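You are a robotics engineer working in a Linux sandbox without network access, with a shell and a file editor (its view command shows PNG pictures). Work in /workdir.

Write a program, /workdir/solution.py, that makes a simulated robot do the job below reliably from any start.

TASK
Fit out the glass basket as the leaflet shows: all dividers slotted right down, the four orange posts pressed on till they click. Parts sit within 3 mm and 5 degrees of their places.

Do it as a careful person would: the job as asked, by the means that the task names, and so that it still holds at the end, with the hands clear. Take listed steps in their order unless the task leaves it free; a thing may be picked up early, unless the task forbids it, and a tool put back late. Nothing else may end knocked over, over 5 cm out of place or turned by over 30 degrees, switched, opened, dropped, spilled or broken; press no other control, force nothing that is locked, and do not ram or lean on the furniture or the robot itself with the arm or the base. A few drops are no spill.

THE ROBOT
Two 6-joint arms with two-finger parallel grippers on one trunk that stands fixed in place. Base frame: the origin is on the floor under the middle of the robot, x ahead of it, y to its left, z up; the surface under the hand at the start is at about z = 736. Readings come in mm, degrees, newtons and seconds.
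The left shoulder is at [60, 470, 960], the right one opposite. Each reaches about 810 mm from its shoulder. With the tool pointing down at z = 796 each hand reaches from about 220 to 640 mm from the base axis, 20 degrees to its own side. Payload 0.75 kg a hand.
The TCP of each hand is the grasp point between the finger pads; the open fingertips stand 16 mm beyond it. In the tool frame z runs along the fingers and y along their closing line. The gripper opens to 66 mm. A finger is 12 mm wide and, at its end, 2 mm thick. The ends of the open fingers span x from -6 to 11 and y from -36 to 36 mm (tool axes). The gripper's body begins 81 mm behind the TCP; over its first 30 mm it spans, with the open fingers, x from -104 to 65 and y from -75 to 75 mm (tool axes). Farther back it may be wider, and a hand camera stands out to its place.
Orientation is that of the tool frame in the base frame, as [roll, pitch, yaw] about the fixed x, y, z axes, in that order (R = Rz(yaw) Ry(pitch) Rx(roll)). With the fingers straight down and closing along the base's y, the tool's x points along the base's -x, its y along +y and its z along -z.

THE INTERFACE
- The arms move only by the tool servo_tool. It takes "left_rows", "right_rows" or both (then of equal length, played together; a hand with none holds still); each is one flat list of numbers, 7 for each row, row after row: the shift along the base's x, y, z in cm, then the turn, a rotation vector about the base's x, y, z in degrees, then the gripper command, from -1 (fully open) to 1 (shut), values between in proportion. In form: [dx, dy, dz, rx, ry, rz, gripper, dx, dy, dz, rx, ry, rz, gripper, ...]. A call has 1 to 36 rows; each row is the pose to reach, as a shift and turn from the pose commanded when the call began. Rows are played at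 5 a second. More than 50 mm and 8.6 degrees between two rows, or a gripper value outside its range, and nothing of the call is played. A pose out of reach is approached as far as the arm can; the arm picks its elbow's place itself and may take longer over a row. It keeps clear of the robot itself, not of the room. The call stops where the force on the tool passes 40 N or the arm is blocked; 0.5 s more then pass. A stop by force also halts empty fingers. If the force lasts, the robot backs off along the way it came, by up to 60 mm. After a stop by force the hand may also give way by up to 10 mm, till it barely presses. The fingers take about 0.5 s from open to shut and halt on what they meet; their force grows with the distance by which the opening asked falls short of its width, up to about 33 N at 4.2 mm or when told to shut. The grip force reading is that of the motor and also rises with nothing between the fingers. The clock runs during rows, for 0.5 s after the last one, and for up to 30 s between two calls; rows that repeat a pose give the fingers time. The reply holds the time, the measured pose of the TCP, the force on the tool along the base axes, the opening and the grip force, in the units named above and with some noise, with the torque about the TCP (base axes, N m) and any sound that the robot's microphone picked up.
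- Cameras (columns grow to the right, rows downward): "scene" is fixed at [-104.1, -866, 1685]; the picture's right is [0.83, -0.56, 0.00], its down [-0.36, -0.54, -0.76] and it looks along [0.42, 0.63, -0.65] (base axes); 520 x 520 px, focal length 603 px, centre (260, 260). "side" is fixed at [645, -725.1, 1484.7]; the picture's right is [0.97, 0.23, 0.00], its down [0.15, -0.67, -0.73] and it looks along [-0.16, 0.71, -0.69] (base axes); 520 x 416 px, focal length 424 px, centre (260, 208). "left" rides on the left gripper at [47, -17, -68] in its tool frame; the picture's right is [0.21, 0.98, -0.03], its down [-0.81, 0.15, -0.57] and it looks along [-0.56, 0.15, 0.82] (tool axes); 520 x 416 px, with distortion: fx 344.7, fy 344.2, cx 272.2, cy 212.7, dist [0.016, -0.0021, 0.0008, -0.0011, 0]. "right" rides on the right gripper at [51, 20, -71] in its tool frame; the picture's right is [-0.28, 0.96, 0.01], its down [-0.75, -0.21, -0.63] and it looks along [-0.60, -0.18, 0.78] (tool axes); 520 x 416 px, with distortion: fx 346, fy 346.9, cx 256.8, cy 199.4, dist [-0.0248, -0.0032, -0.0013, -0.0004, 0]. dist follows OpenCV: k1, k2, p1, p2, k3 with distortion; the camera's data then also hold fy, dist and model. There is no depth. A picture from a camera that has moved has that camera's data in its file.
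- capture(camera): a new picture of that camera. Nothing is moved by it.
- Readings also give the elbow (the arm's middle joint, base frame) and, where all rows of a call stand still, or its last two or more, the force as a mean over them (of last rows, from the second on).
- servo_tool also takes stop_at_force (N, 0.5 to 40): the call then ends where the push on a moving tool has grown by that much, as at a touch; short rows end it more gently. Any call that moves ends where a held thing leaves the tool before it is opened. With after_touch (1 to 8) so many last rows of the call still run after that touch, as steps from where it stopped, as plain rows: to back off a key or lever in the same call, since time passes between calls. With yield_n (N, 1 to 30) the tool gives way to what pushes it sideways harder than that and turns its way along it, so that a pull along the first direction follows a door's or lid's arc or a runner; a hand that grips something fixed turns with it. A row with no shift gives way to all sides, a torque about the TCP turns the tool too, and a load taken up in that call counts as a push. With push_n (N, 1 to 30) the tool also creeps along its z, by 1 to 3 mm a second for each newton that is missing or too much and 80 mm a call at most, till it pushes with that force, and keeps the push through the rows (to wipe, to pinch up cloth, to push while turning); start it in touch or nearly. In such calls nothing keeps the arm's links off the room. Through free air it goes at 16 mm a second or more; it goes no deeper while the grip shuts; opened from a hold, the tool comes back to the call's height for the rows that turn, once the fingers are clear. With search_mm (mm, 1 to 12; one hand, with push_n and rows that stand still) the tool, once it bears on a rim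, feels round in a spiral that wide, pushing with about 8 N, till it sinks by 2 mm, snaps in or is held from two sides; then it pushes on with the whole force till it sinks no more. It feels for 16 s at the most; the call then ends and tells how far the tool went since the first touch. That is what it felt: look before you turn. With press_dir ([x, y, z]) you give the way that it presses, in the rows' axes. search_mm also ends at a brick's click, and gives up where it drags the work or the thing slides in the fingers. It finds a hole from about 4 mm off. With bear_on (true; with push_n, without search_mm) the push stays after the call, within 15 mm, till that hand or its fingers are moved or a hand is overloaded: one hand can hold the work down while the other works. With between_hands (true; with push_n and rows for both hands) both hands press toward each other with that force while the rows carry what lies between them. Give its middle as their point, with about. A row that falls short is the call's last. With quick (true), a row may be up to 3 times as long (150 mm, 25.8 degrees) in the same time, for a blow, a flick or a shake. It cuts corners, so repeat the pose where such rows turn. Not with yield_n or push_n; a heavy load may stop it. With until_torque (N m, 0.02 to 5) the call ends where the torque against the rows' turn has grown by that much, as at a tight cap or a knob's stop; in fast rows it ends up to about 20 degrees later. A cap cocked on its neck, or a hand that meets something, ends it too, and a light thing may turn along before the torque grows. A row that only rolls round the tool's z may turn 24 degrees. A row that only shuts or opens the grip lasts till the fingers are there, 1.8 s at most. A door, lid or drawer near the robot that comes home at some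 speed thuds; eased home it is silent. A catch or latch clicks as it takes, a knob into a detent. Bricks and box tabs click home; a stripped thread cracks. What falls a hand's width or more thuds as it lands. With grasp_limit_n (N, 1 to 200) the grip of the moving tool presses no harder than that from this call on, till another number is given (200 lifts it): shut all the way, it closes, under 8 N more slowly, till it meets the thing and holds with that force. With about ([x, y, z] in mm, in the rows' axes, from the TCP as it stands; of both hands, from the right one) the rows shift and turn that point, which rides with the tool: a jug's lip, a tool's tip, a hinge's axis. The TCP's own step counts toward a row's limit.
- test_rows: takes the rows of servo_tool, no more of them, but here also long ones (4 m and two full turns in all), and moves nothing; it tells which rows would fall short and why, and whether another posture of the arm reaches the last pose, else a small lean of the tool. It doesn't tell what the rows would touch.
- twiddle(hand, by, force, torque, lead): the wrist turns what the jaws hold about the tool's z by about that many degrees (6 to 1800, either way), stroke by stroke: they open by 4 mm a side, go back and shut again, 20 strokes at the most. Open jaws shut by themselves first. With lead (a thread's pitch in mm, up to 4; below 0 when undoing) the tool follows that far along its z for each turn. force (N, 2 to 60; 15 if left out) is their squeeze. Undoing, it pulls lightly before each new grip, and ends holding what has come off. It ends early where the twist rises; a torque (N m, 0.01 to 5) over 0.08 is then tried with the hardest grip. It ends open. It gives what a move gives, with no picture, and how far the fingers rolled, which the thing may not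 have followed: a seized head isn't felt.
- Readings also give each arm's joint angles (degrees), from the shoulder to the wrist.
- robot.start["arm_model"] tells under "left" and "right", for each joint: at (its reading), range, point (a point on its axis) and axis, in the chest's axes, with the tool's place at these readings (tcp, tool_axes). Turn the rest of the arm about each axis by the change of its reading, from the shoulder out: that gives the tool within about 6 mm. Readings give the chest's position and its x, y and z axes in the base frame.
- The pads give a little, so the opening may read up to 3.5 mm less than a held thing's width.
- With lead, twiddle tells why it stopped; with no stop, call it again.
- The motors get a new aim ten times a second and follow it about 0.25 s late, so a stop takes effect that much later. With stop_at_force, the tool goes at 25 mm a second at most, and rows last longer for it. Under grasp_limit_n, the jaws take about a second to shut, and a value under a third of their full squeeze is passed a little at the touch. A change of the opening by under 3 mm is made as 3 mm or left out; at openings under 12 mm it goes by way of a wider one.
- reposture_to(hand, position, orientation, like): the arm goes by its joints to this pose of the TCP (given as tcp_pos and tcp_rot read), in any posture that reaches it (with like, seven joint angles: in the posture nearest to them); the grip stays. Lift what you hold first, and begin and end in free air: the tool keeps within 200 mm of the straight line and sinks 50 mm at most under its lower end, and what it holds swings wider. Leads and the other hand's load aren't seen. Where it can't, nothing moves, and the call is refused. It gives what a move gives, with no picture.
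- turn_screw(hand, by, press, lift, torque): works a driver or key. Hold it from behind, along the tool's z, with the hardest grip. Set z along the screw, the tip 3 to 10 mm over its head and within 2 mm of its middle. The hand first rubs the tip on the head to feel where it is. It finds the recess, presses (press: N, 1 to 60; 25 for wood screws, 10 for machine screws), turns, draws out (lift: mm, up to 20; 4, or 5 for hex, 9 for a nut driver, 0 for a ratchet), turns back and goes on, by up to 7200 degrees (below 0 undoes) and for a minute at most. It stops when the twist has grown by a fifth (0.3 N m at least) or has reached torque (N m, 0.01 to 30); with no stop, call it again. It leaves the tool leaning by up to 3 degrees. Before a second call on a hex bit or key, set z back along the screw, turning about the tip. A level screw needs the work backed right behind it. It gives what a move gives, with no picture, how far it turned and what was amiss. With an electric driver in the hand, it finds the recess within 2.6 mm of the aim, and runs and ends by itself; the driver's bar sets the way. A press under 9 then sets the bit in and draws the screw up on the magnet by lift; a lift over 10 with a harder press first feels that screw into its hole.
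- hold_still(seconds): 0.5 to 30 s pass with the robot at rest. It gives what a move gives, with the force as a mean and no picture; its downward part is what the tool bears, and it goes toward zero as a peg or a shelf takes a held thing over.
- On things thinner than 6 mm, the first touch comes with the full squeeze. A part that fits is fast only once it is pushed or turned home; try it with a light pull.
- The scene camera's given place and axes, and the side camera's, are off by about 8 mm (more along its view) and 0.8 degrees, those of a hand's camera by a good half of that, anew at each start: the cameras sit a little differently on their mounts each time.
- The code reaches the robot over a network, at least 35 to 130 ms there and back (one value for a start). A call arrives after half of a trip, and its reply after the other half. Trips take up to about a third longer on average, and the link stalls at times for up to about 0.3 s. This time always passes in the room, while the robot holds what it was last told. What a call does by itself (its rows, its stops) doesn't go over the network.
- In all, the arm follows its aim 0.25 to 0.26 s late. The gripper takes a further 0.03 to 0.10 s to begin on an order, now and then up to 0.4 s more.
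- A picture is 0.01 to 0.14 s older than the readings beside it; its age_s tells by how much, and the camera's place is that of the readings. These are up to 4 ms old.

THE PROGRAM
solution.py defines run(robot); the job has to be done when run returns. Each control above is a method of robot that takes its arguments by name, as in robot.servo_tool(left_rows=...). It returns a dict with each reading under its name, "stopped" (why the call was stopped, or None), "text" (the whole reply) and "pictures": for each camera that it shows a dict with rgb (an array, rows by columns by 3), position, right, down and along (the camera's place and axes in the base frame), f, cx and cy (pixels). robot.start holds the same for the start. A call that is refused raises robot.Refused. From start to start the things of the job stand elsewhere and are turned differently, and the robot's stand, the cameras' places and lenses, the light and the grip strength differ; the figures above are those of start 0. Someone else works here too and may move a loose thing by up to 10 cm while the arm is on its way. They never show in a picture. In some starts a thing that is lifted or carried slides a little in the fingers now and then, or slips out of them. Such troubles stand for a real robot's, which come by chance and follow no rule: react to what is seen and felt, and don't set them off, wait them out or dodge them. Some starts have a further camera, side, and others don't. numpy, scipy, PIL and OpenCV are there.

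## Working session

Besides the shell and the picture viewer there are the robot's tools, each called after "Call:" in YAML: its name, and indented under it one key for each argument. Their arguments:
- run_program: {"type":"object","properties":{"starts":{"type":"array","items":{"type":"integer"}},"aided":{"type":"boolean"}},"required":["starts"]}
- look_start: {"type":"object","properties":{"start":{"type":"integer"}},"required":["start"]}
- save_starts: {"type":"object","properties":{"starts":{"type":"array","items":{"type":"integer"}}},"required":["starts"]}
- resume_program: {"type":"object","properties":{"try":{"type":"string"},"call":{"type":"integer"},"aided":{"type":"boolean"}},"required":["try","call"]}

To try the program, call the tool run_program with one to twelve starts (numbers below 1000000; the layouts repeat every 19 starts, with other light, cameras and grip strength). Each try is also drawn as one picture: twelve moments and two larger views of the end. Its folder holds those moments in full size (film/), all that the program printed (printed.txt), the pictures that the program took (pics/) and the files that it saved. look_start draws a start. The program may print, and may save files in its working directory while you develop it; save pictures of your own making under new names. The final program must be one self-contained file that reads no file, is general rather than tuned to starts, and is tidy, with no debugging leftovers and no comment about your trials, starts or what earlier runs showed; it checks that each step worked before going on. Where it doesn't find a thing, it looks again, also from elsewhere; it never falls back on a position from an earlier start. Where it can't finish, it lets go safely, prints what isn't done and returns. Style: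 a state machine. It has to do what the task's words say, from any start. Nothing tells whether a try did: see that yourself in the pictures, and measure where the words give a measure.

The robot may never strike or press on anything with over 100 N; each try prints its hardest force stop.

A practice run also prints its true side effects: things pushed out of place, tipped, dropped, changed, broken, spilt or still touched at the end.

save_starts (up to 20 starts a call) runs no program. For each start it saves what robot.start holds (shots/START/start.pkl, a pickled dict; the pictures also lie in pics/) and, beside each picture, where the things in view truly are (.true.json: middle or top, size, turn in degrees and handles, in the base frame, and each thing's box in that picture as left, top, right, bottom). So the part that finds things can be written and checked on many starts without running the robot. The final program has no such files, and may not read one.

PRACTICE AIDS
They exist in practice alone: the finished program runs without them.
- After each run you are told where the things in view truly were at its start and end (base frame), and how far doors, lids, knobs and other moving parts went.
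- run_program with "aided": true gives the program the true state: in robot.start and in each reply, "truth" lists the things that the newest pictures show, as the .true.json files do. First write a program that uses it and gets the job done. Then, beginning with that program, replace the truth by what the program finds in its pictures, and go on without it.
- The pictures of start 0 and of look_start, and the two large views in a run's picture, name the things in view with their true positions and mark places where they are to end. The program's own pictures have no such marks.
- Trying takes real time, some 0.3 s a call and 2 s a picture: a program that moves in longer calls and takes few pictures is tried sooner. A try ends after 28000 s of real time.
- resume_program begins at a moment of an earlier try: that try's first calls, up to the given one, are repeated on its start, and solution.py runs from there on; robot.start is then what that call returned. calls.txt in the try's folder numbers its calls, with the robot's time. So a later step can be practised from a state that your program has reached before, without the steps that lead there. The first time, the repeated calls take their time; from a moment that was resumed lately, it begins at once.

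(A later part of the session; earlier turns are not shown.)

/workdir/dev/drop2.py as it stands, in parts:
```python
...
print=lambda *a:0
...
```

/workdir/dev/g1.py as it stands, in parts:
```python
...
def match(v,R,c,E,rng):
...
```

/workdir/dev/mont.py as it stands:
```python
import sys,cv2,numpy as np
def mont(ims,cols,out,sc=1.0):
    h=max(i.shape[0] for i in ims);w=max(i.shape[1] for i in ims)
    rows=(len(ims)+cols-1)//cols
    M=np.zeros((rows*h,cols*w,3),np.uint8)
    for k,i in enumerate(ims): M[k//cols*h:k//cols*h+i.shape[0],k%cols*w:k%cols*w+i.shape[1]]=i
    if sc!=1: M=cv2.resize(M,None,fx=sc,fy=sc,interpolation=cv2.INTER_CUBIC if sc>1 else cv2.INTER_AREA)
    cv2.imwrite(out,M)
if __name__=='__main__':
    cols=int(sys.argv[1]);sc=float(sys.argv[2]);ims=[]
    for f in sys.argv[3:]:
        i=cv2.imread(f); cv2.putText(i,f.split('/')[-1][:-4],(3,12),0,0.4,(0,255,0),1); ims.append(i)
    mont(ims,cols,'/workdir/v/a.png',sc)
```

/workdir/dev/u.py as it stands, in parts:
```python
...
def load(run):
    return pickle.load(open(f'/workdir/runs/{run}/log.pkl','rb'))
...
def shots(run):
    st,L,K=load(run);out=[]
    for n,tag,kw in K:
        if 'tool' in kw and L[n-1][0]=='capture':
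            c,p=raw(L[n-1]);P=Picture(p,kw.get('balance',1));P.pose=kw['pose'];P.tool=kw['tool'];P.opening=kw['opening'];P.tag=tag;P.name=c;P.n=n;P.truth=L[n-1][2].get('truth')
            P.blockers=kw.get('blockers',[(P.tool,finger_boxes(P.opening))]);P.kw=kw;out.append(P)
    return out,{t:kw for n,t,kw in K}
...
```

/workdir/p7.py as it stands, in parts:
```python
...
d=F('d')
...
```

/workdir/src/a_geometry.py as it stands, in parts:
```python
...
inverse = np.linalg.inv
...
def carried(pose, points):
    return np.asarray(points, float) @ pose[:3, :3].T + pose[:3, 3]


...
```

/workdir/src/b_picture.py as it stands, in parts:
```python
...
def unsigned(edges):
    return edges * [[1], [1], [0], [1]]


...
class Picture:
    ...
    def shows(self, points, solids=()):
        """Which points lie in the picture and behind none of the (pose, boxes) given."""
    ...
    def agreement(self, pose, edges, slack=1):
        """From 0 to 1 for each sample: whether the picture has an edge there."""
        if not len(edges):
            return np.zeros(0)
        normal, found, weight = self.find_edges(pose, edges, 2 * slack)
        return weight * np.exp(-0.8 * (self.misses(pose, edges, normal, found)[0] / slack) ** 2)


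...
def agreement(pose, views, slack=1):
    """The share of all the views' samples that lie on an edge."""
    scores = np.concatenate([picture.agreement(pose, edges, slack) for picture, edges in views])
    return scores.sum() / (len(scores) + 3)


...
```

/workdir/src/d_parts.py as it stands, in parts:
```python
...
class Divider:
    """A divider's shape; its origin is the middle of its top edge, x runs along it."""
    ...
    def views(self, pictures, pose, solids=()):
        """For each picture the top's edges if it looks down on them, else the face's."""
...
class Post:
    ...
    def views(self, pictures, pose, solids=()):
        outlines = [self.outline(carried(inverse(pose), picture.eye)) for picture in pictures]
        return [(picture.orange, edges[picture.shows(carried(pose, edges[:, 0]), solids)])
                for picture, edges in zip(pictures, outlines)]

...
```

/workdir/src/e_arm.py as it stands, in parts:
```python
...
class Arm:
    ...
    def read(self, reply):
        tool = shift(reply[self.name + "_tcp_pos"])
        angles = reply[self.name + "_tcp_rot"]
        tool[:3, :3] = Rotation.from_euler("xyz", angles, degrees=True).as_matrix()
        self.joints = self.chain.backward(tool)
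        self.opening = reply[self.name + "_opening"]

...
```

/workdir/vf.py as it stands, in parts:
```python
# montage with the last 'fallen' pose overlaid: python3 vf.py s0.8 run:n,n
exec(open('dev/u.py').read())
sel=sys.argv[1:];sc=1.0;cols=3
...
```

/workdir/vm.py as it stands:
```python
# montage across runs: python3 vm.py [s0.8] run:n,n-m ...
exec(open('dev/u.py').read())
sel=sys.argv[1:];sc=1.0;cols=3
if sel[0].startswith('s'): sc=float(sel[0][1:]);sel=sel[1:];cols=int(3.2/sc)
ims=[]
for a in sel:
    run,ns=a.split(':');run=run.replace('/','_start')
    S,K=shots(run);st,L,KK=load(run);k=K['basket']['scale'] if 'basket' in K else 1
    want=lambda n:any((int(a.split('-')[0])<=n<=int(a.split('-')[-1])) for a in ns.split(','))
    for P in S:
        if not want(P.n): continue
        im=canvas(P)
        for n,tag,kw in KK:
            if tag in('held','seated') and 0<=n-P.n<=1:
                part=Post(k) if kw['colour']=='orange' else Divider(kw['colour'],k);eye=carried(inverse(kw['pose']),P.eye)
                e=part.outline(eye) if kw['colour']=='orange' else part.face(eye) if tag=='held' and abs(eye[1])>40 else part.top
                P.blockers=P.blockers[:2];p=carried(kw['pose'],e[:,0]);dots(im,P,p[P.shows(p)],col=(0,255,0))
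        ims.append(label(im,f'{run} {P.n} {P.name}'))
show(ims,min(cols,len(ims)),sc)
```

View /workdir/v/a.png

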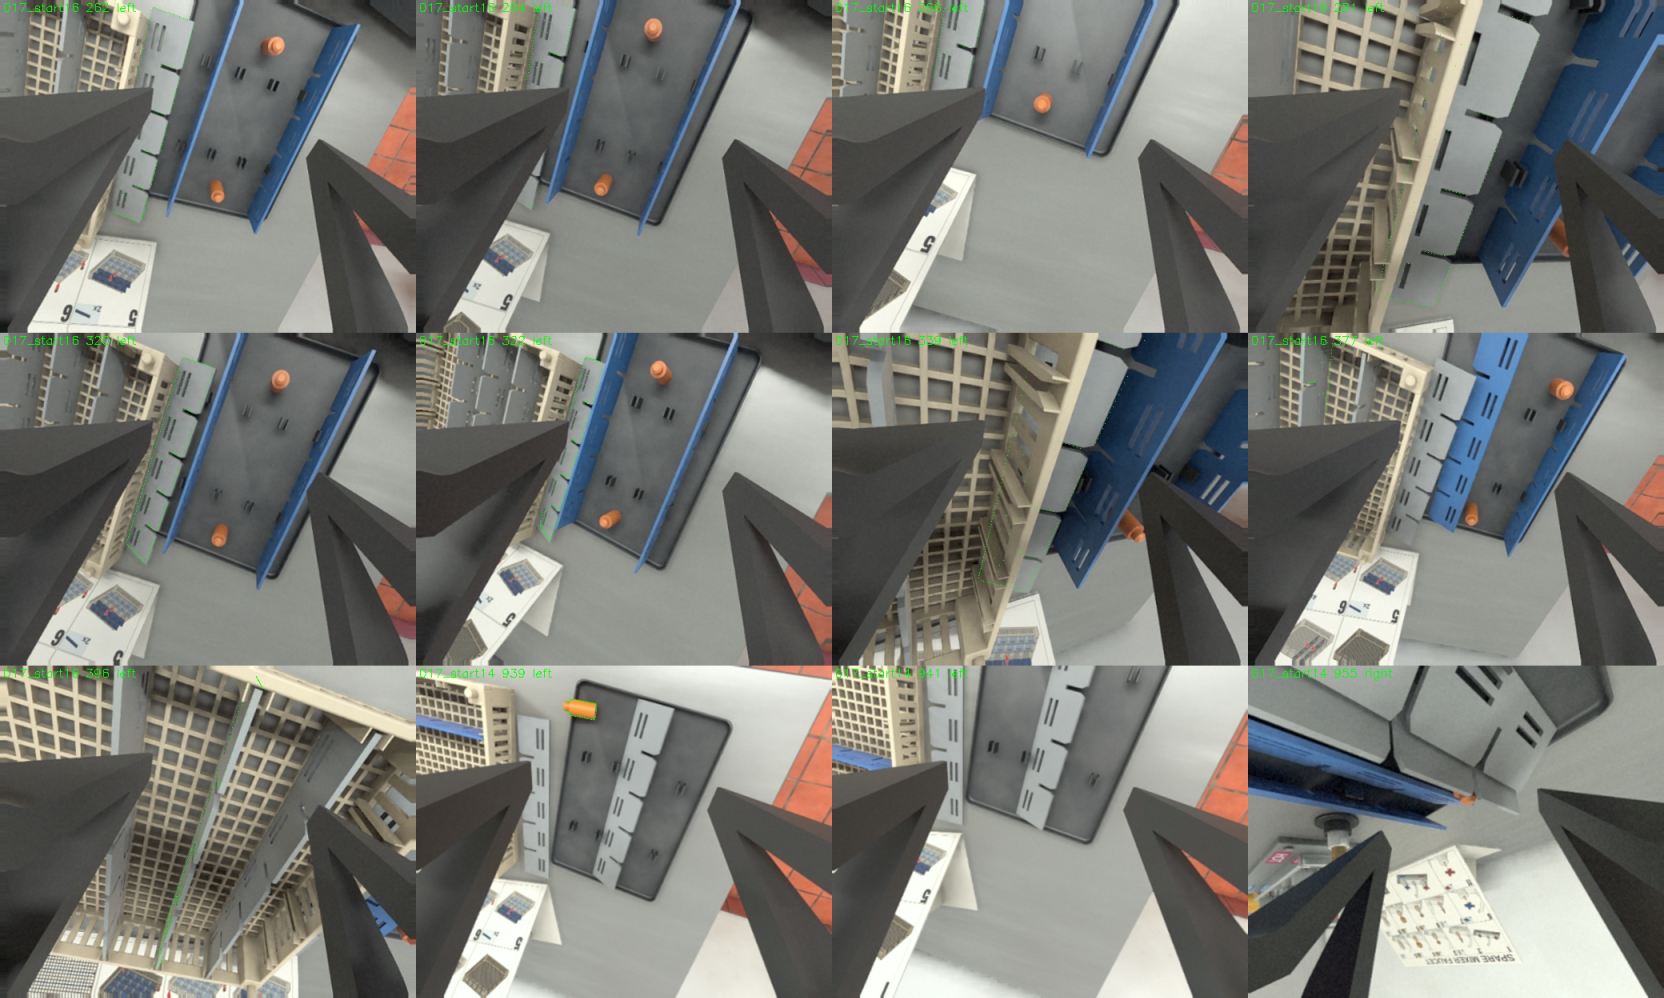

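```bash
cd /workdir && cat smoke.py; cat dev/ed.py; python3 - <<'EOF'
import glob,re,numpy as np
np.set_printoptions(precision=2,suppress=True,linewidth=200)
D=[];P=[];PL=[];AT=[]
for f in sorted(glob.glob('runs/01[56]_*/notes.txt')):
    for l in open(f):
        m=re.match(r'\[\d+\] divider (grey|blue) (\S+) \[(.*)\] (\S+) (\S+)',l)
        if m: D.append((float(m[5]),m[1],f[5:17],m[3],m[2]))
        m=re.match(r'\[\d+\] post \[(.*)\] \[(.*)\]',l)
        if m: P.append((sorted(map(float,m[2].split()))[-2],m[2],m[1],f[5:17]))
        m=re.match(r'\[\d+\] plan (\S+)',l)
        if m: PL.append(float(m[1]))
print(np.array(sorted(d[0] for d in D))[:70])
for p in sorted(P):
    if 0.75<p[0]<0.93: print(p)
print(np.array(sorted(PL))[-40:])
EOF
```

```text
# replay a logged run against solution.py till the calls differ: python3 smoke.py RUN
import pickle,sys,cv2,os,traceback
st,L,K=pickle.load(open(f'/workdir/runs/{sys.argv[1]}/log.pkl','rb'))
class End(BaseException): pass
class R:
    start=st;n=0
    class Refused(Exception): pass
    def __getattr__(s,name):
        def f(**kw):
            if R.n>=len(L) or L[R.n][0]!=name or set(kw)!=set(L[R.n][1]) or kw.get('camera')!=L[R.n][1].get('camera'): print('replayed',R.n,'of',len(L));os._exit(0)
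            d=dict(L[R.n][2]);R.n+=1;d['pictures']={c:dict(p,rgb=cv2.imdecode(p['rgb'],1)) for c,p in d['pictures'].items()};return d
        return f
g={};exec(compile(open('/workdir/solution.py').read(),'solution.py','exec'),g);os.chdir('/tmp');g['run'](R())
import re
class F:
    def __init__(s,n):
        import glob
        s.p=glob.glob(f'/workdir/src/{n}*')[0];s.s=open(s.p).read()
    def rep(s,a,b,n=1):
        assert s.s.count(a)>=1 and (n!=1 or s.s.count(a)==1),(s.s.count(a),a[:80]);s.s=s.s.replace(a,b);s.save();return s
    def span(s,name,after=''):
        o=s.s.index(after) if after else 0
        m=re.compile(r'^( *)(@[\w.]+\n *)?(def|class) '+name+r'\b',re.M).search(s.s,o);assert m,name
        e=re.compile(r'\n\n+(?= {0,%d}\S)'%len(m[1])).search(s.s,m.end())
        return m.start(),(e.start()+1 if e else len(s.s.rstrip('\n'))+1)
    def fn(s,name,new,after=''):
        a,b=s.span(name,after);new=new.strip('\n')
        s.s=s.s[:a]+new+'\n'+s.s[b:] if new else s.s[:a].rstrip('\n')+'\n'+s.s[b:];s.save();return s
    def add(s,name,new,after=''):
        a,b=s.span(name,after);new=new.strip('\n');s.s=s.s[:b]+('\n' if new[0]==' ' else '\n\n')+new+'\n'+s.s[b:];s.save();return s
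    def get(s,name,after=''):
        a,b=s.span(name,after);return s.s[a:b]
    def save(s): open(s.p,'w').write(s.s)
[0.3  0.31 0.31 0.32 0.32 0.33 0.33 0.35 0.36 0.37 0.38 0.39 0.39 0.39 0.4  0.4  0.4  0.4  0.41 0.41 0.43 0.43 0.44 0.44 0.46 0.47 0.47 0.48 0.57 0.61 0.65 0.66 0.67 0.68 0.72 0.73 0.74 0.76 0.76
 0.76 0.77 0.77 0.78 0.79 0.79 0.79 0.79 0.79 0.79 0.8  0.8  0.8  0.8  0.8  0.8  0.81 0.82 0.82 0.82 0.82 0.82 0.82 0.82 0.83 0.83 0.83 0.84 0.84 0.84 0.84]
(0.83, '0.83 0.96 0.   0.  ', ' 350.67 -290.43    4.11', '016_start101')
(0.84, '0.84 0.96 0.   0.  ', ' 348.24 -326.94    4.13', '016_start102')
(0.84, '0.84 0.96 0.   0.  ', ' 375.13 -191.73    4.14', '016_start104')
(0.85, '0.   0.   0.87 0.85', ' 446.77 -771.88    4.03', '016_start108')
(0.91, '0.85 0.96 0.   0.91', '274.85 449.48   4.09', '016_start101')
(0.91, '0.9  0.96 0.91 0.  ', ' 448.55 -341.16    4.11', '016_start107')
(0.92, '0.96 0.92 0.92 0.  ', ' 423.28 -251.93    4.14', '016_start110')
[2.16 2.22 2.22 2.44 2.44 2.5  2.52 2.53 2.63 2.72 2.72 2.72 2.74 2.74 2.79 2.9  2.99 2.99 3.   3.02 3.03 3.04 3.05 3.06 3.11 3.15 3.15 3.23 3.23 3.25 3.28 3.3  3.4  3.41 3.41 3.41 3.43 3.44 3.58
 3.59]
```

```bash
cd /workdir && cat src/b_picture.py; grep -n "def clearance" -A22 src/a_geometry.py; grep -n "def hand_pose" -A8 src/a_geometry.py;  grep -n "def backed" -A8 src/a_geometry.py
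```

```text
# --------------------------------------------------------------------------
# Pictures, and fitting a thing's edges to them
# --------------------------------------------------------------------------
# An edge sample is four vectors in the thing's frame: its point, the edge's
# direction, the way to its brighter side (or NONE) and the side from which it
# shows (or NONE).

ON_TABLE = (1e-3, 1e-3, 10, 20, 20, 1e-3)


def hidden(points, eye, boxes):
    """Which points have one of the boxes between them and the eye."""
    rays = eye - points
    rays[np.abs(rays) < 1e-6] = 1e-6
    first, second = ((boxes[None, :, k] - points[:, None]) / rays[:, None] for k in (0, 1))
    enter, leave = np.minimum(first, second).max(2), np.maximum(first, second).min(2)
    return ((enter < leave) & (leave > 0) & (enter < 1)).any(1)


def unsigned(edges):
    return edges * [[1], [1], [0], [1]]


def sampled(image, pixels):
    return cv2.remap(image, pixels.astype(np.float32), None, cv2.INTER_LINEAR,
                     borderMode=cv2.BORDER_REPLICATE)


def blurred(image, sigma):
    return cv2.GaussianBlur(image, (0, 0), sigma)


class Picture:
    """An undistorted picture with its camera's pose and what stands in its way."""

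    def __init__(self, data, balance=1):
        self.focal = np.array([data["f"], data.get("fy", data["f"])])
        self.centre = np.array([data["cx"], data["cy"]]) - 0.5
        self.lens = np.eye(3)
        self.lens[:2] = np.c_[np.diag(self.focal), self.centre]
        rgb = (np.asarray(data["rgb"], float) * balance).astype(np.float32)
        self.size = np.array(rgb.shape[1::-1])
        maps = cv2.initUndistortRectifyMap(self.lens, np.array(data.get("dist", np.zeros(5))),
                                           None, self.lens, rgb.shape[1::-1], cv2.CV_32FC1)
        rgb = cv2.remap(rgb, *maps, cv2.INTER_CUBIC, borderMode=cv2.BORDER_REPLICATE)
        self.rgb = np.maximum(blurred(rgb, 0.6), 0)
        self.gray = self.rgb.mean(2)
        self.pose = shift(data["position"])
        axes = np.transpose([data["right"], data["down"], data["along"]])
        self.pose[:3, :3] = Rotation.from_matrix(axes).as_matrix()
        self.blockers = []

    @property
    def eye(self):
        return self.pose[:3, 3]

    def orange(self):
        """The same picture, the brighter the more orange it is: about 50 to 80 on a post."""
        red, _, blue = np.moveaxis(self.rgb, 2, 0)
        tinted = copy.copy(self)
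        tinted.gray = np.maximum(100 * (red - blue) / (red + blue + 20), 0)
        tinted.rgb = np.dstack([np.minimum(tinted.gray, 55)] * 3)
        return tinted

    def behind(self, solids):
        """The same picture, with these (pose, boxes) in its way as well."""
        other = copy.copy(self)
        other.blockers = self.blockers + solids
        vars(other).pop("orange", None)
        return other

    def colours(self, points):
        return sampled(self.rgb, self.project(points)[None])[0]

    def ray(self, pixels):
        """The way from the eye through each pixel, to a depth of 1."""
        return (pixels - self.centre) / self.focal @ self.pose[:3, :2].T + self.pose[:3, 2]

    def project(self, points):
        local = (points - self.eye) @ self.pose[:3, :3]
        return local[..., :2] / np.maximum(local[..., 2:], 1e-3) * self.focal + self.centre

    def shows(self, points, solids=()):
        """Which points lie in the picture and behind none of the (pose, boxes) given."""
        pixels = self.project(points)
        seen = ((pixels > 7) & (pixels < self.size - 8)).all(1)
        for pose, boxes in [*self.blockers, *solids]:
            back = inverse(pose)
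            seen[seen] = ~hidden(carried(back, points[seen]), carried(back, self.eye), boxes)
        return seen

    def plan(self, plane, half, step):
        """The picture laid onto a pose's x-y plane, a mask of what it covers, and the axis."""
        axis = np.arange(-half, half + step / 2, step)
        local = inverse(self.pose) @ plane @ shift([-half, -half, 0])
        warp = self.lens @ (local[:3, [0, 1, 3]] * [step, step, 1])
        detail = step * self.focal[0] / abs(self.eye[2] - plane[2, 3])
        image = cv2.warpPerspective(blurred(self.rgb, 0.25 * detail), warp, (len(axis),) * 2,
                                    flags=cv2.WARP_INVERSE_MAP | cv2.INTER_LINEAR,
                                    borderMode=cv2.BORDER_REPLICATE)
        coarse = np.linspace(-half, half, 100)
        points = np.stack(np.meshgrid(coarse, coarse, [0]), -1).reshape(-1, 3)
        seen = self.shows(carried(plane, points)).reshape(100, 100).astype(np.float32)
        return image, cv2.resize(seen, image.shape[:2]) > 0.9, axis

    def matches(self, plane, edges, reach, angles, step):
        """How well edges that lie in a plane fit, for each turn and each shift within it."""
        margin = int(norm(edges[:, 0, :2], axis=1).max() / step) + 2
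        count = 2 * int(reach / step) + 1
        image, seen, _ = self.plan(plane, (count // 2 + margin) * step, step)
        image = np.log(image + 25)
        slopes = [cv2.Sobel(image, -1, 1 - k, k, scale=4) for k in (0, 1)]

        @functools.cache
        def evidence(bearing, signed):
            cosine, sine = turn(Z, bearing)[:2, 0].tolist()
            across = cosine * slopes[0] + sine * slopes[1]
            along = np.abs(cosine * slopes[1] - sine * slopes[0])
            clear = ((across if signed else np.abs(across)) - along).mean(2)
            return (np.tanh(np.maximum(clear, 0)) - 0.35) * seen

        scores = np.zeros((len(angles), count, count), np.float32)
        for score, angle in zip(scores, angles):
            for point, direction, bright, _ in edges @ turn(Z, angle)[:3, :3].T:
                bearing = heading(bright) if bright.any() else heading(direction) + 90
                column, row = np.rint(point[:2] / step).astype(int) + margin
                score += evidence(round(bearing / 12) * 12, bright.any())[
                    row:row + count, column:column + count]
        return scores / len(edges)

    def laid(self, pose, edges):
        """Each sample's pixel, direction and normal, and the sign of its brighter side."""
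        pixels, ahead, bright = (self.project(carried(pose, edges[:, 0] + offset))
                                 for offset in (0, edges[:, 1], edges[:, 2]))
        along = (ahead - pixels) / (norm(ahead - pixels, axis=1, keepdims=True) + 1e-9)
        normal = along[:, ::-1] * [1, -1]
        return pixels, along, normal, np.sign(((bright - pixels) * normal).sum(1))[:, None]

    def steps(self, pose, edges, width):
        """How much brighter it is width mm to each sample's bright side than to the other."""
        if not len(edges):
            return np.zeros(0)
        pixels, _, normal, sign = self.laid(pose, edges)
        reach = sign * normal * (1 + width * self.focal[0] / norm(self.eye - pose[:3, 3]))
        return np.subtract(*sampled(self.gray, np.array([pixels + reach, pixels - reach])))

    def find_edges(self, pose, edges, span):
        """Each sample's normal, the place of the edge found along it, and a weight."""
        pixels, along, normal, sign = self.laid(pose, edges)
        steps = np.arange(-span - 1, span + 1.01, 0.5)
        across = pixels[:, None] + steps[:, None] * normal[:, None]
        profile = sum(sampled(self.rgb, across + k * along[:, None]) for k in (-1, 0, 1)) / 3
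        slope = profile[:, 2:] - profile[:, :-2]
        slope = np.where(sign == 0, np.sqrt((slope ** 2).mean(2)), slope.mean(2) * sign)
        before, here, after, steps = slope[:, :-2], slope[:, 1:-1], slope[:, 2:], steps[2:-2]
        peaks = np.where((here >= before) & (here > after), np.maximum(here, 0), 0)
        best = np.arange(len(edges)), (peaks * np.exp(-0.5 * (steps / span) ** 2)).argmax(1)
        curve = np.minimum(before[best] - 2 * here[best] + after[best], -1e-6)
        offset = steps[best[1]] + np.clip(0.25 * (before[best] - after[best]) / curve, -0.3, 0.3)
        return normal, (pixels * normal).sum(1) + offset, np.clip((peaks[best] - 2) / 4, 0, 1)

    def misses(self, pose, edges, normal, found):
        """How far the samples lie from the edges found, and how nudging the pose moves them."""
        points = carried(pose, edges[:, 0])
        local = (points - self.eye) @ self.pose[:3, :3]
        scaled = normal * self.focal / local[:, 2:]
        rate = np.c_[scaled, -(scaled * local[:, :2]).sum(1) / local[:, 2]] @ self.pose[:3, :3].T
        return (found - (self.project(points) * normal).sum(1),
                np.c_[np.radians(np.cross(points - pose[:3, 3], rate)), rate])

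    def agreement(self, pose, edges, slack=1):
        """From 0 to 1 for each sample: whether the picture has an edge there."""
        if not len(edges):
            return np.zeros(0)
        normal, found, weight = self.find_edges(pose, edges, 2 * slack)
        return weight * np.exp(-0.8 * (self.misses(pose, edges, normal, found)[0] / slack) ** 2)


def fitted(pose, views, spans, spread=(10, 10, 10, 20, 20, 20), expected=None):
    """The pose that best lays the edges onto each (picture, edges) of views.

    spans: how far edges are sought, in pixels, round by round.  spread: how far
    the pose may lie from the expected one, about and along its own axes.
    """
    expected = pose if expected is None else expected
    prior = np.kron(np.eye(2), expected[:3, :3].T) / np.array(spread)[:, None]
    prior = prior.T @ prior
    views = [(picture, edges) for picture, edges in views if len(edges)]
    for span in spans:
        finds = [picture.find_edges(pose, edges, span) for picture, edges in views]
        for _ in range(3):
            matrix, pull = prior.copy(), prior @ difference(expected, pose)
            for (picture, edges), (normal, found, weight) in zip(views, finds):
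                miss, rate = picture.misses(pose, edges, normal, found)
                weight = weight / (1 + (3 * miss / span) ** 2)
                matrix += rate.T @ (rate * weight[:, None])
                pull += rate.T @ (miss * weight)
            pose = nudged(pose, np.linalg.solve(matrix, pull))
    return pose


def agreement(pose, views, slack=1):
    """The share of all the views' samples that lie on an edge."""
    scores = np.concatenate([picture.agreement(pose, edges, slack) for picture, edges in views])
    return scores.sum() / (len(scores) + 3)


def best_matches(scores, plane, angles, step):
    """The poses at which the scores of Picture.matches peak, the best first."""
    peaks = np.argwhere((scores == maximum_filter(scores, 7)) & (scores > 0.12 * scores.max()))
    for index in sorted(map(tuple, peaks), key=scores.__getitem__, reverse=True):
        y, x = (np.array(index[1:]) - scores.shape[1] // 2) * step
        yield plane @ shift([x, y, 0]) @ turn(Z, angles[index[0]])


def strokes(pictures):
    """The straight edges on whose two ends two of the pictures agree, as pairs of points."""
    sights = []
    for picture in pictures:
        lines = cv2.createLineSegmentDetector().detect(np.uint8(14 * np.sqrt(picture.gray)))[0]
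        lines = np.reshape([] if lines is None else lines, (-1, 2, 2))
        sights.append((picture.eye, picture.ray(lines[norm(np.ptp(lines, axis=1), axis=1) > 18])))
    for (eye, rays), (other_eye, other_rays) in itertools.combinations(sights, 2):
        normals = np.cross(rays[:, None], other_rays)
        sizes = norm(normals, axis=3) + 1e-9
        depths = (np.cross(other_eye - eye, other_rays) * normals).sum(3) / sizes ** 2
        meeting = (np.abs(normals @ (other_eye - eye)) < 3 * sizes).all(2)
        yield from (eye + depths[..., None] * rays[:, None])[meeting]


82:def clearance(points, solids):
83-    """How far the points keep from all (pose, boxes); a box is two opposite corners."""
84-    gaps = [np.inf]
85-    for pose, boxes in solids:
86-        offsets = np.abs(carried(inverse(pose), points)[:, None] - boxes.mean(1))
87-        gaps.append((offsets - np.ptp(boxes, axis=1) / 2).max(2).min())
88-    return min(gaps)
89-
90-
91-def cheapest(options):
92-    """Of options that begin with their cost, the first that costs least."""
93-    return min(options, key=lambda option: option[0])
94-
95-
96-class Trouble(Exception):
97-    """A step did not work out."""
98-
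99-
100-class Chain:
101-    """One arm's kinematics: waist, shoulder, elbow, forearm roll, wrist, tool roll."""
102-
103-    def __init__(self, model, chest):
104-        points = np.array(model["point"])
77:def hand_pose(point, yaw=0, lean=0):
78-    """Fingers down at point, closing across the heading yaw, tips leaning toward it."""
79-    return shift(point) @ turn(Z, yaw) @ turn(Y, 180 - lean)
80-
81-
82-def clearance(points, solids):
83-    """How far the points keep from all (pose, boxes); a box is two opposite corners."""
84-    gaps = [np.inf]
85-    for pose, boxes in solids:
71:def backed(tool, distance):
72-    """A hand's pose drawn back as steeply as can be without a shift along its closing line."""
73-    way = Z - tool[2, 1] * tool[:3, 1]
74-    return shift(distance * way / norm(way)) @ tool
75-
76-
77-def hand_pose(point, yaw=0, lean=0):
78-    """Fingers down at point, closing across the heading yaw, tips leaning toward it."""
79-    return shift(point) @ turn(Z, yaw) @ turn(Y, 180 - lean)
```

```bash
cd /workdir && cat > t26.py <<'EOF'
exec(open('dev/u.py').read())
def hue(self,pictures,spots,solids=()):
    votes=[]
    for picture in pictures:
        colours=picture.colours(spots)[picture.shows(spots,solids)]+5
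        if len(colours):
            even=np.abs(np.log(colours/np.median(colours,0))).max(1)<0.3
            blueness=colours[:,2]/colours[:,0]
            votes+=list(even&((blueness>1.3) if self.colour=='blue' else (blueness>0.9)&(blueness<1.4)))
    return sum(votes)/(len(votes)+10)
for run in sys.argv[1:]:
    run=run.replace('/','_start')
    S,K=shots(run);st,L,KK=load(run);k=K['basket']['scale'];out=[];last=None
    for n,tag,kw in KK:
        if tag=='seated' and kw['colour']!='orange':
            scan=any(t=='survey' and m==n for m,t,_ in KK)
            before=[P for P in S if P.n<=n]
            pics=before[-16:-8] if scan else before[-2:]
            d=Divider(kw['colour'],k);pose=kw['pose']
            top=unsigned(d.top);a=agreement(pose,[(P,top[P.shows(carried(pose,top[:,0]))]) for P in pics])
            out.append(f"{n if scan else ''}{kw['colour'][0]} {a:.2f}/{hue(d,pics,carried(pose,d.top[:,0]*X)):.2f}")
    print(run,' '.join(out))
EOF
python3 t26.py 016/100 016/101 016/102 016/104 016/105 016/106 016/107 016/108 016/109 016/110 016/111 017/14 017/16 017/7
```

```text
016_start100 g 0.79/0.56 g 0.74/0.64 g 0.77/0.78 g 0.89/0.77 b 0.89/0.96 b 0.79/0.97 b 0.84/0.97 b 0.86/0.97
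016_start101 g 0.87/0.79 g 0.88/0.89 g 0.89/0.94 g 0.87/0.83 b 0.85/0.97 b 0.87/0.97 b 0.82/0.96 b 0.84/0.97
016_start102 g 0.95/0.81 g 0.95/0.92 g 0.95/0.84 g 0.93/0.96 b 0.87/0.97 b 0.87/0.97 b 0.84/0.96 b 0.92/0.97
016_start104 g 0.87/0.82 g 0.80/0.74 g 0.84/0.85 g 0.92/0.85 b 0.85/0.97 b 0.90/0.96 b 0.89/0.97 b 0.89/0.97
016_start105 g 0.82/0.91 g 0.71/0.85 g 0.86/0.96 g 0.85/0.96 b 0.86/0.97 b 0.87/0.97 b 0.86/0.97 b 0.87/0.97
016_start106 g 0.86/0.93 g 0.90/0.96 g 0.92/0.89 g 0.78/0.96 b 0.84/0.97 b 0.85/0.97 b 0.80/0.96 b 0.85/0.97
016_start107 g 0.75/0.75 g 0.83/0.94 g 0.86/0.83 g 0.82/0.89 b 0.80/0.95 b 0.74/0.95 b 0.82/0.97 b 0.81/0.97
016_start108 g 0.91/0.96 g 0.89/0.91 g 0.78/0.95 g 0.83/0.96 b 0.91/0.97 b 0.84/0.97 b 0.85/0.97 b 0.85/0.97
016_start109 g 0.83/0.95 g 0.81/0.96 g 0.81/0.96 g 0.87/0.96 b 0.83/0.97 b 0.78/0.96 b 0.79/0.97 b 0.90/0.96
016_start110 g 0.68/0.77 g 0.73/0.74 g 0.79/0.76 g 0.87/0.81 b 0.79/0.97 b 0.83/0.97 b 0.85/0.97 b 0.81/0.96
016_start111 g 0.82/0.83 g 0.86/0.91 g 0.81/0.96 g 0.81/0.95 b 0.90/0.97 b 0.85/0.97 b 0.87/0.96 b 0.88/0.97
017_start14 109g 0.60/0.03 152g 0.53/0.01 152g 0.53/0.01 199g 0.55/0.04 252g 0.65/0.01 303g 0.57/0.02 550b 0.50/0.00 550b 0.65/0.00 593b 0.31/0.00 593b 0.62/0.00 640b 0.55/0.00 640b 0.50/0.00 b 0.77/0.97 704b 0.44/0.00 704b 0.56/0.00 751b 0.58/0.00 804b 0.53/0.00 804b 0.56/0.00 851b 0.72/0.00 b 0.83/0.96
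017_start16 109g 0.52/0.03 109g 0.48/0.03 g 0.87/0.80 g 0.87/0.96 g 0.79/0.96 234g 0.38/0.03 234g 0.49/0.01 277g 0.43/0.05 277g 0.48/0.00 335g 0.50/0.03 335g 0.49/0.03 392g 0.46/0.01 392g 0.54/0.04 g 0.17/0.55 g 0.71/0.52 479b 0.35/0.00 479b 0.54/0.00 b 0.34/0.90 b 0.71/0.41 543b 0.60/0.97 606b 0.45/0.97 606b 0.89/0.98 666b 0.25/0.97 666b 0.94/0.99 727b 0.49/0.97 727b 0.84/0.99 789b 0.48/0.98 789b 0.94/0.99
017_start7 g 0.74/0.85 g 0.78/0.87 g 0.88/0.87 g 0.87/0.96 327b 0.90/0.99 b 0.80/0.97 402b 0.43/0.00 402b 0.48/0.00 b 0.82/0.97 475b 0.46/0.00 475b 0.46/0.00 517b 0.37/0.00 517b 0.47/0.00 574b 0.38/0.00 574b 0.42/0.00 b 0.80/0.97
```

```bash
cd /workdir && grep -E "^\[(994|1215)\] post|^\[98.\] post|^\[120.\] post" runs/017_start14/notes.txt | cut -c1-80; grep -E "divider (grey|blue) .* 0\.[56][0-9]$" runs/01[2-7]_*/notes.txt | sed 's/notes.txt://; s/runs.//' | cut -c1-100 | awk '{k=$1; c[substr(k,1,13)]++; if (c[substr(k,1,13)]<4) print}'; grep -h found runs/01[56]_*/notes.txt | awk -F, '{print NF}' | sort | uniq -c
```

```text
[985] post [331.07 275.97   3.98] [0.84 0.83 0.   0.  ]
[994] post [ 341.32 -357.33    4.14] [0.96 0.96 0.95 0.95]
[994] post [ 580.5  -359.02    4.06] [0.96 0.96 0.96 0.96]
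[1206] post [330.82 275.86   3.97] [0.84 0.83 0.   0.  ]
[1215] post [ 356.93 -355.53    4.2 ] [0.96 0.96 0.96 0.96]
012_start34/[57] divider blue 2.34 [ 513.56 -126.44  802.29] 16.30 0.62
012_start36/[57] divider blue 2.48 [ 484.16 -291.67  805.66] 11.89 0.68
014_start4/[48] divider grey 1.0 [416.41 448.2  811.63] -3.80 0.69
014_start4/[99] divider grey 1.0 [417.51 448.26 811.72] -3.76 0.67
014_start4/[152] divider grey 1.0 [417.42 448.29 811.76] -3.75 0.68
014_start4/[205] divider grey 1.0 [417.03 448.4  811.78] -3.76 0.67
014_start4/[257] divider grey 1.0 [417.51 448.38 811.87] -3.75 0.66
014_start4/[300] divider grey 1.0 [417.51 448.29 811.81] -3.75 0.68
014_start4/[342] divider grey 1.0 [417.42 448.31 811.68] -3.76 0.67
014_start8/[99] divider grey 1.01 [437.43 348.91 794.54] 2.65 0.66
014_start8/[151] divider grey 1.01 [436.98 348.99 794.56] 2.58 0.63
014_start8/[201] divider grey 1.0 [436.97 349.07 794.62] 2.59 0.64
014_start8/[254] divider grey 1.01 [437.43 348.94 794.6 ] 2.63 0.66
014_start8/[297] divider grey 1.01 [436.97 349.1  794.56] 2.62 0.63
014_start8/[339] divider grey 1.01 [437.98 348.95 794.45] 2.64 0.66
015_start34/[57] divider blue 2.31 [ 512.89 -126.87  802.33] 16.33 0.61
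015_start36/[57] divider blue 2.45 [ 483.69 -291.83  805.38] 11.92 0.67
016_start105/[57] divider blue 2.32 [ 521.64 -229.84  810.82] -3.51 0.68
016_start105/[316] divider blue 2.37 [ 520.14 -229.75  811.03] -3.53 0.65
016_start107/[57] divider blue 2.19 [ 588.45 -396.71  799.18] 13.80 0.66
016_start110/[57] divider blue 2.61 [ 513.67 -126.39  802.55] 16.31 0.57
017_start12/[57] divider blue 2.74 [ 588.68 -396.79  798.65] 13.83 0.69
017_start12/[243] divider blue 2.78 [ 588.7  -396.88  798.87] 13.85 0.69
017_start14/[143] divider blue 2.19 [476.49 447.91 794.42] -5.39 0.66
017_start14/[199] divider blue 2.31 [ 466.76 -427.06  794.14] -2.80 0.69
017_start14/[395] divider blue 2.21 [476.49 447.73 794.18] -5.27 0.66
017_start7/[125] divider grey 1.03 [464.32 264.79 807.76] 5.19 0.65
017_start7/[475] divider grey 0.93 [686.17 -96.48 807.68] 15.56 0.56
     15 12
      1 13
      6 4
      3 5
```

```bash
cd /workdir && cat > t27.py <<'EOF'
exec(open('t26.py').read().split('for run in')[0].replace('>0.9)','>0.85)'))
for run in sys.argv[1:]:
    run=run.replace('/','_start')
    S,K=shots(run);st,L,KK=load(run);k=K['basket']['scale'];out=[]
    for n,tag,kw in KK:
        if tag=='survey' and (n<60 or n==475):
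            pics=[P for P in S if P.n<=n][-8:]
            for c,pose in kw['parts']:
                if c=='orange': continue
                d=Divider(c,k);pp=pics[:4] if carried(inverse(kw['basket']),pose[:3,3])[1]>0 else pics[4:]
                out.append(f"{c[0]} {agreement(pose,d.views(pp,pose)):.2f}/{hue(d,pp,carried(pose,d.top[:,0]*X)):.2f}")
    print(run,' '.join(out))
EOF
python3 t27.py 016/100 016/101 016/102 016/104 016/105 016/106 016/107 016/108 016/109 016/110 016/111 017/7; python3 vm.py s0.8 017/7:471-475
```

```text
016_start100 
016_start101 
016_start102 
016_start104 
016_start105 
016_start106 
016_start107 
016_start108 
016_start109 
016_start110 
016_start111 
017_start7 g 0.91/0.96 g 0.88/0.96 g 0.89/0.96 g 0.93/0.97 b 0.83/0.98 b 0.88/0.97 b 0.86/0.96 b 0.84/0.96 g 0.48/0.82
```

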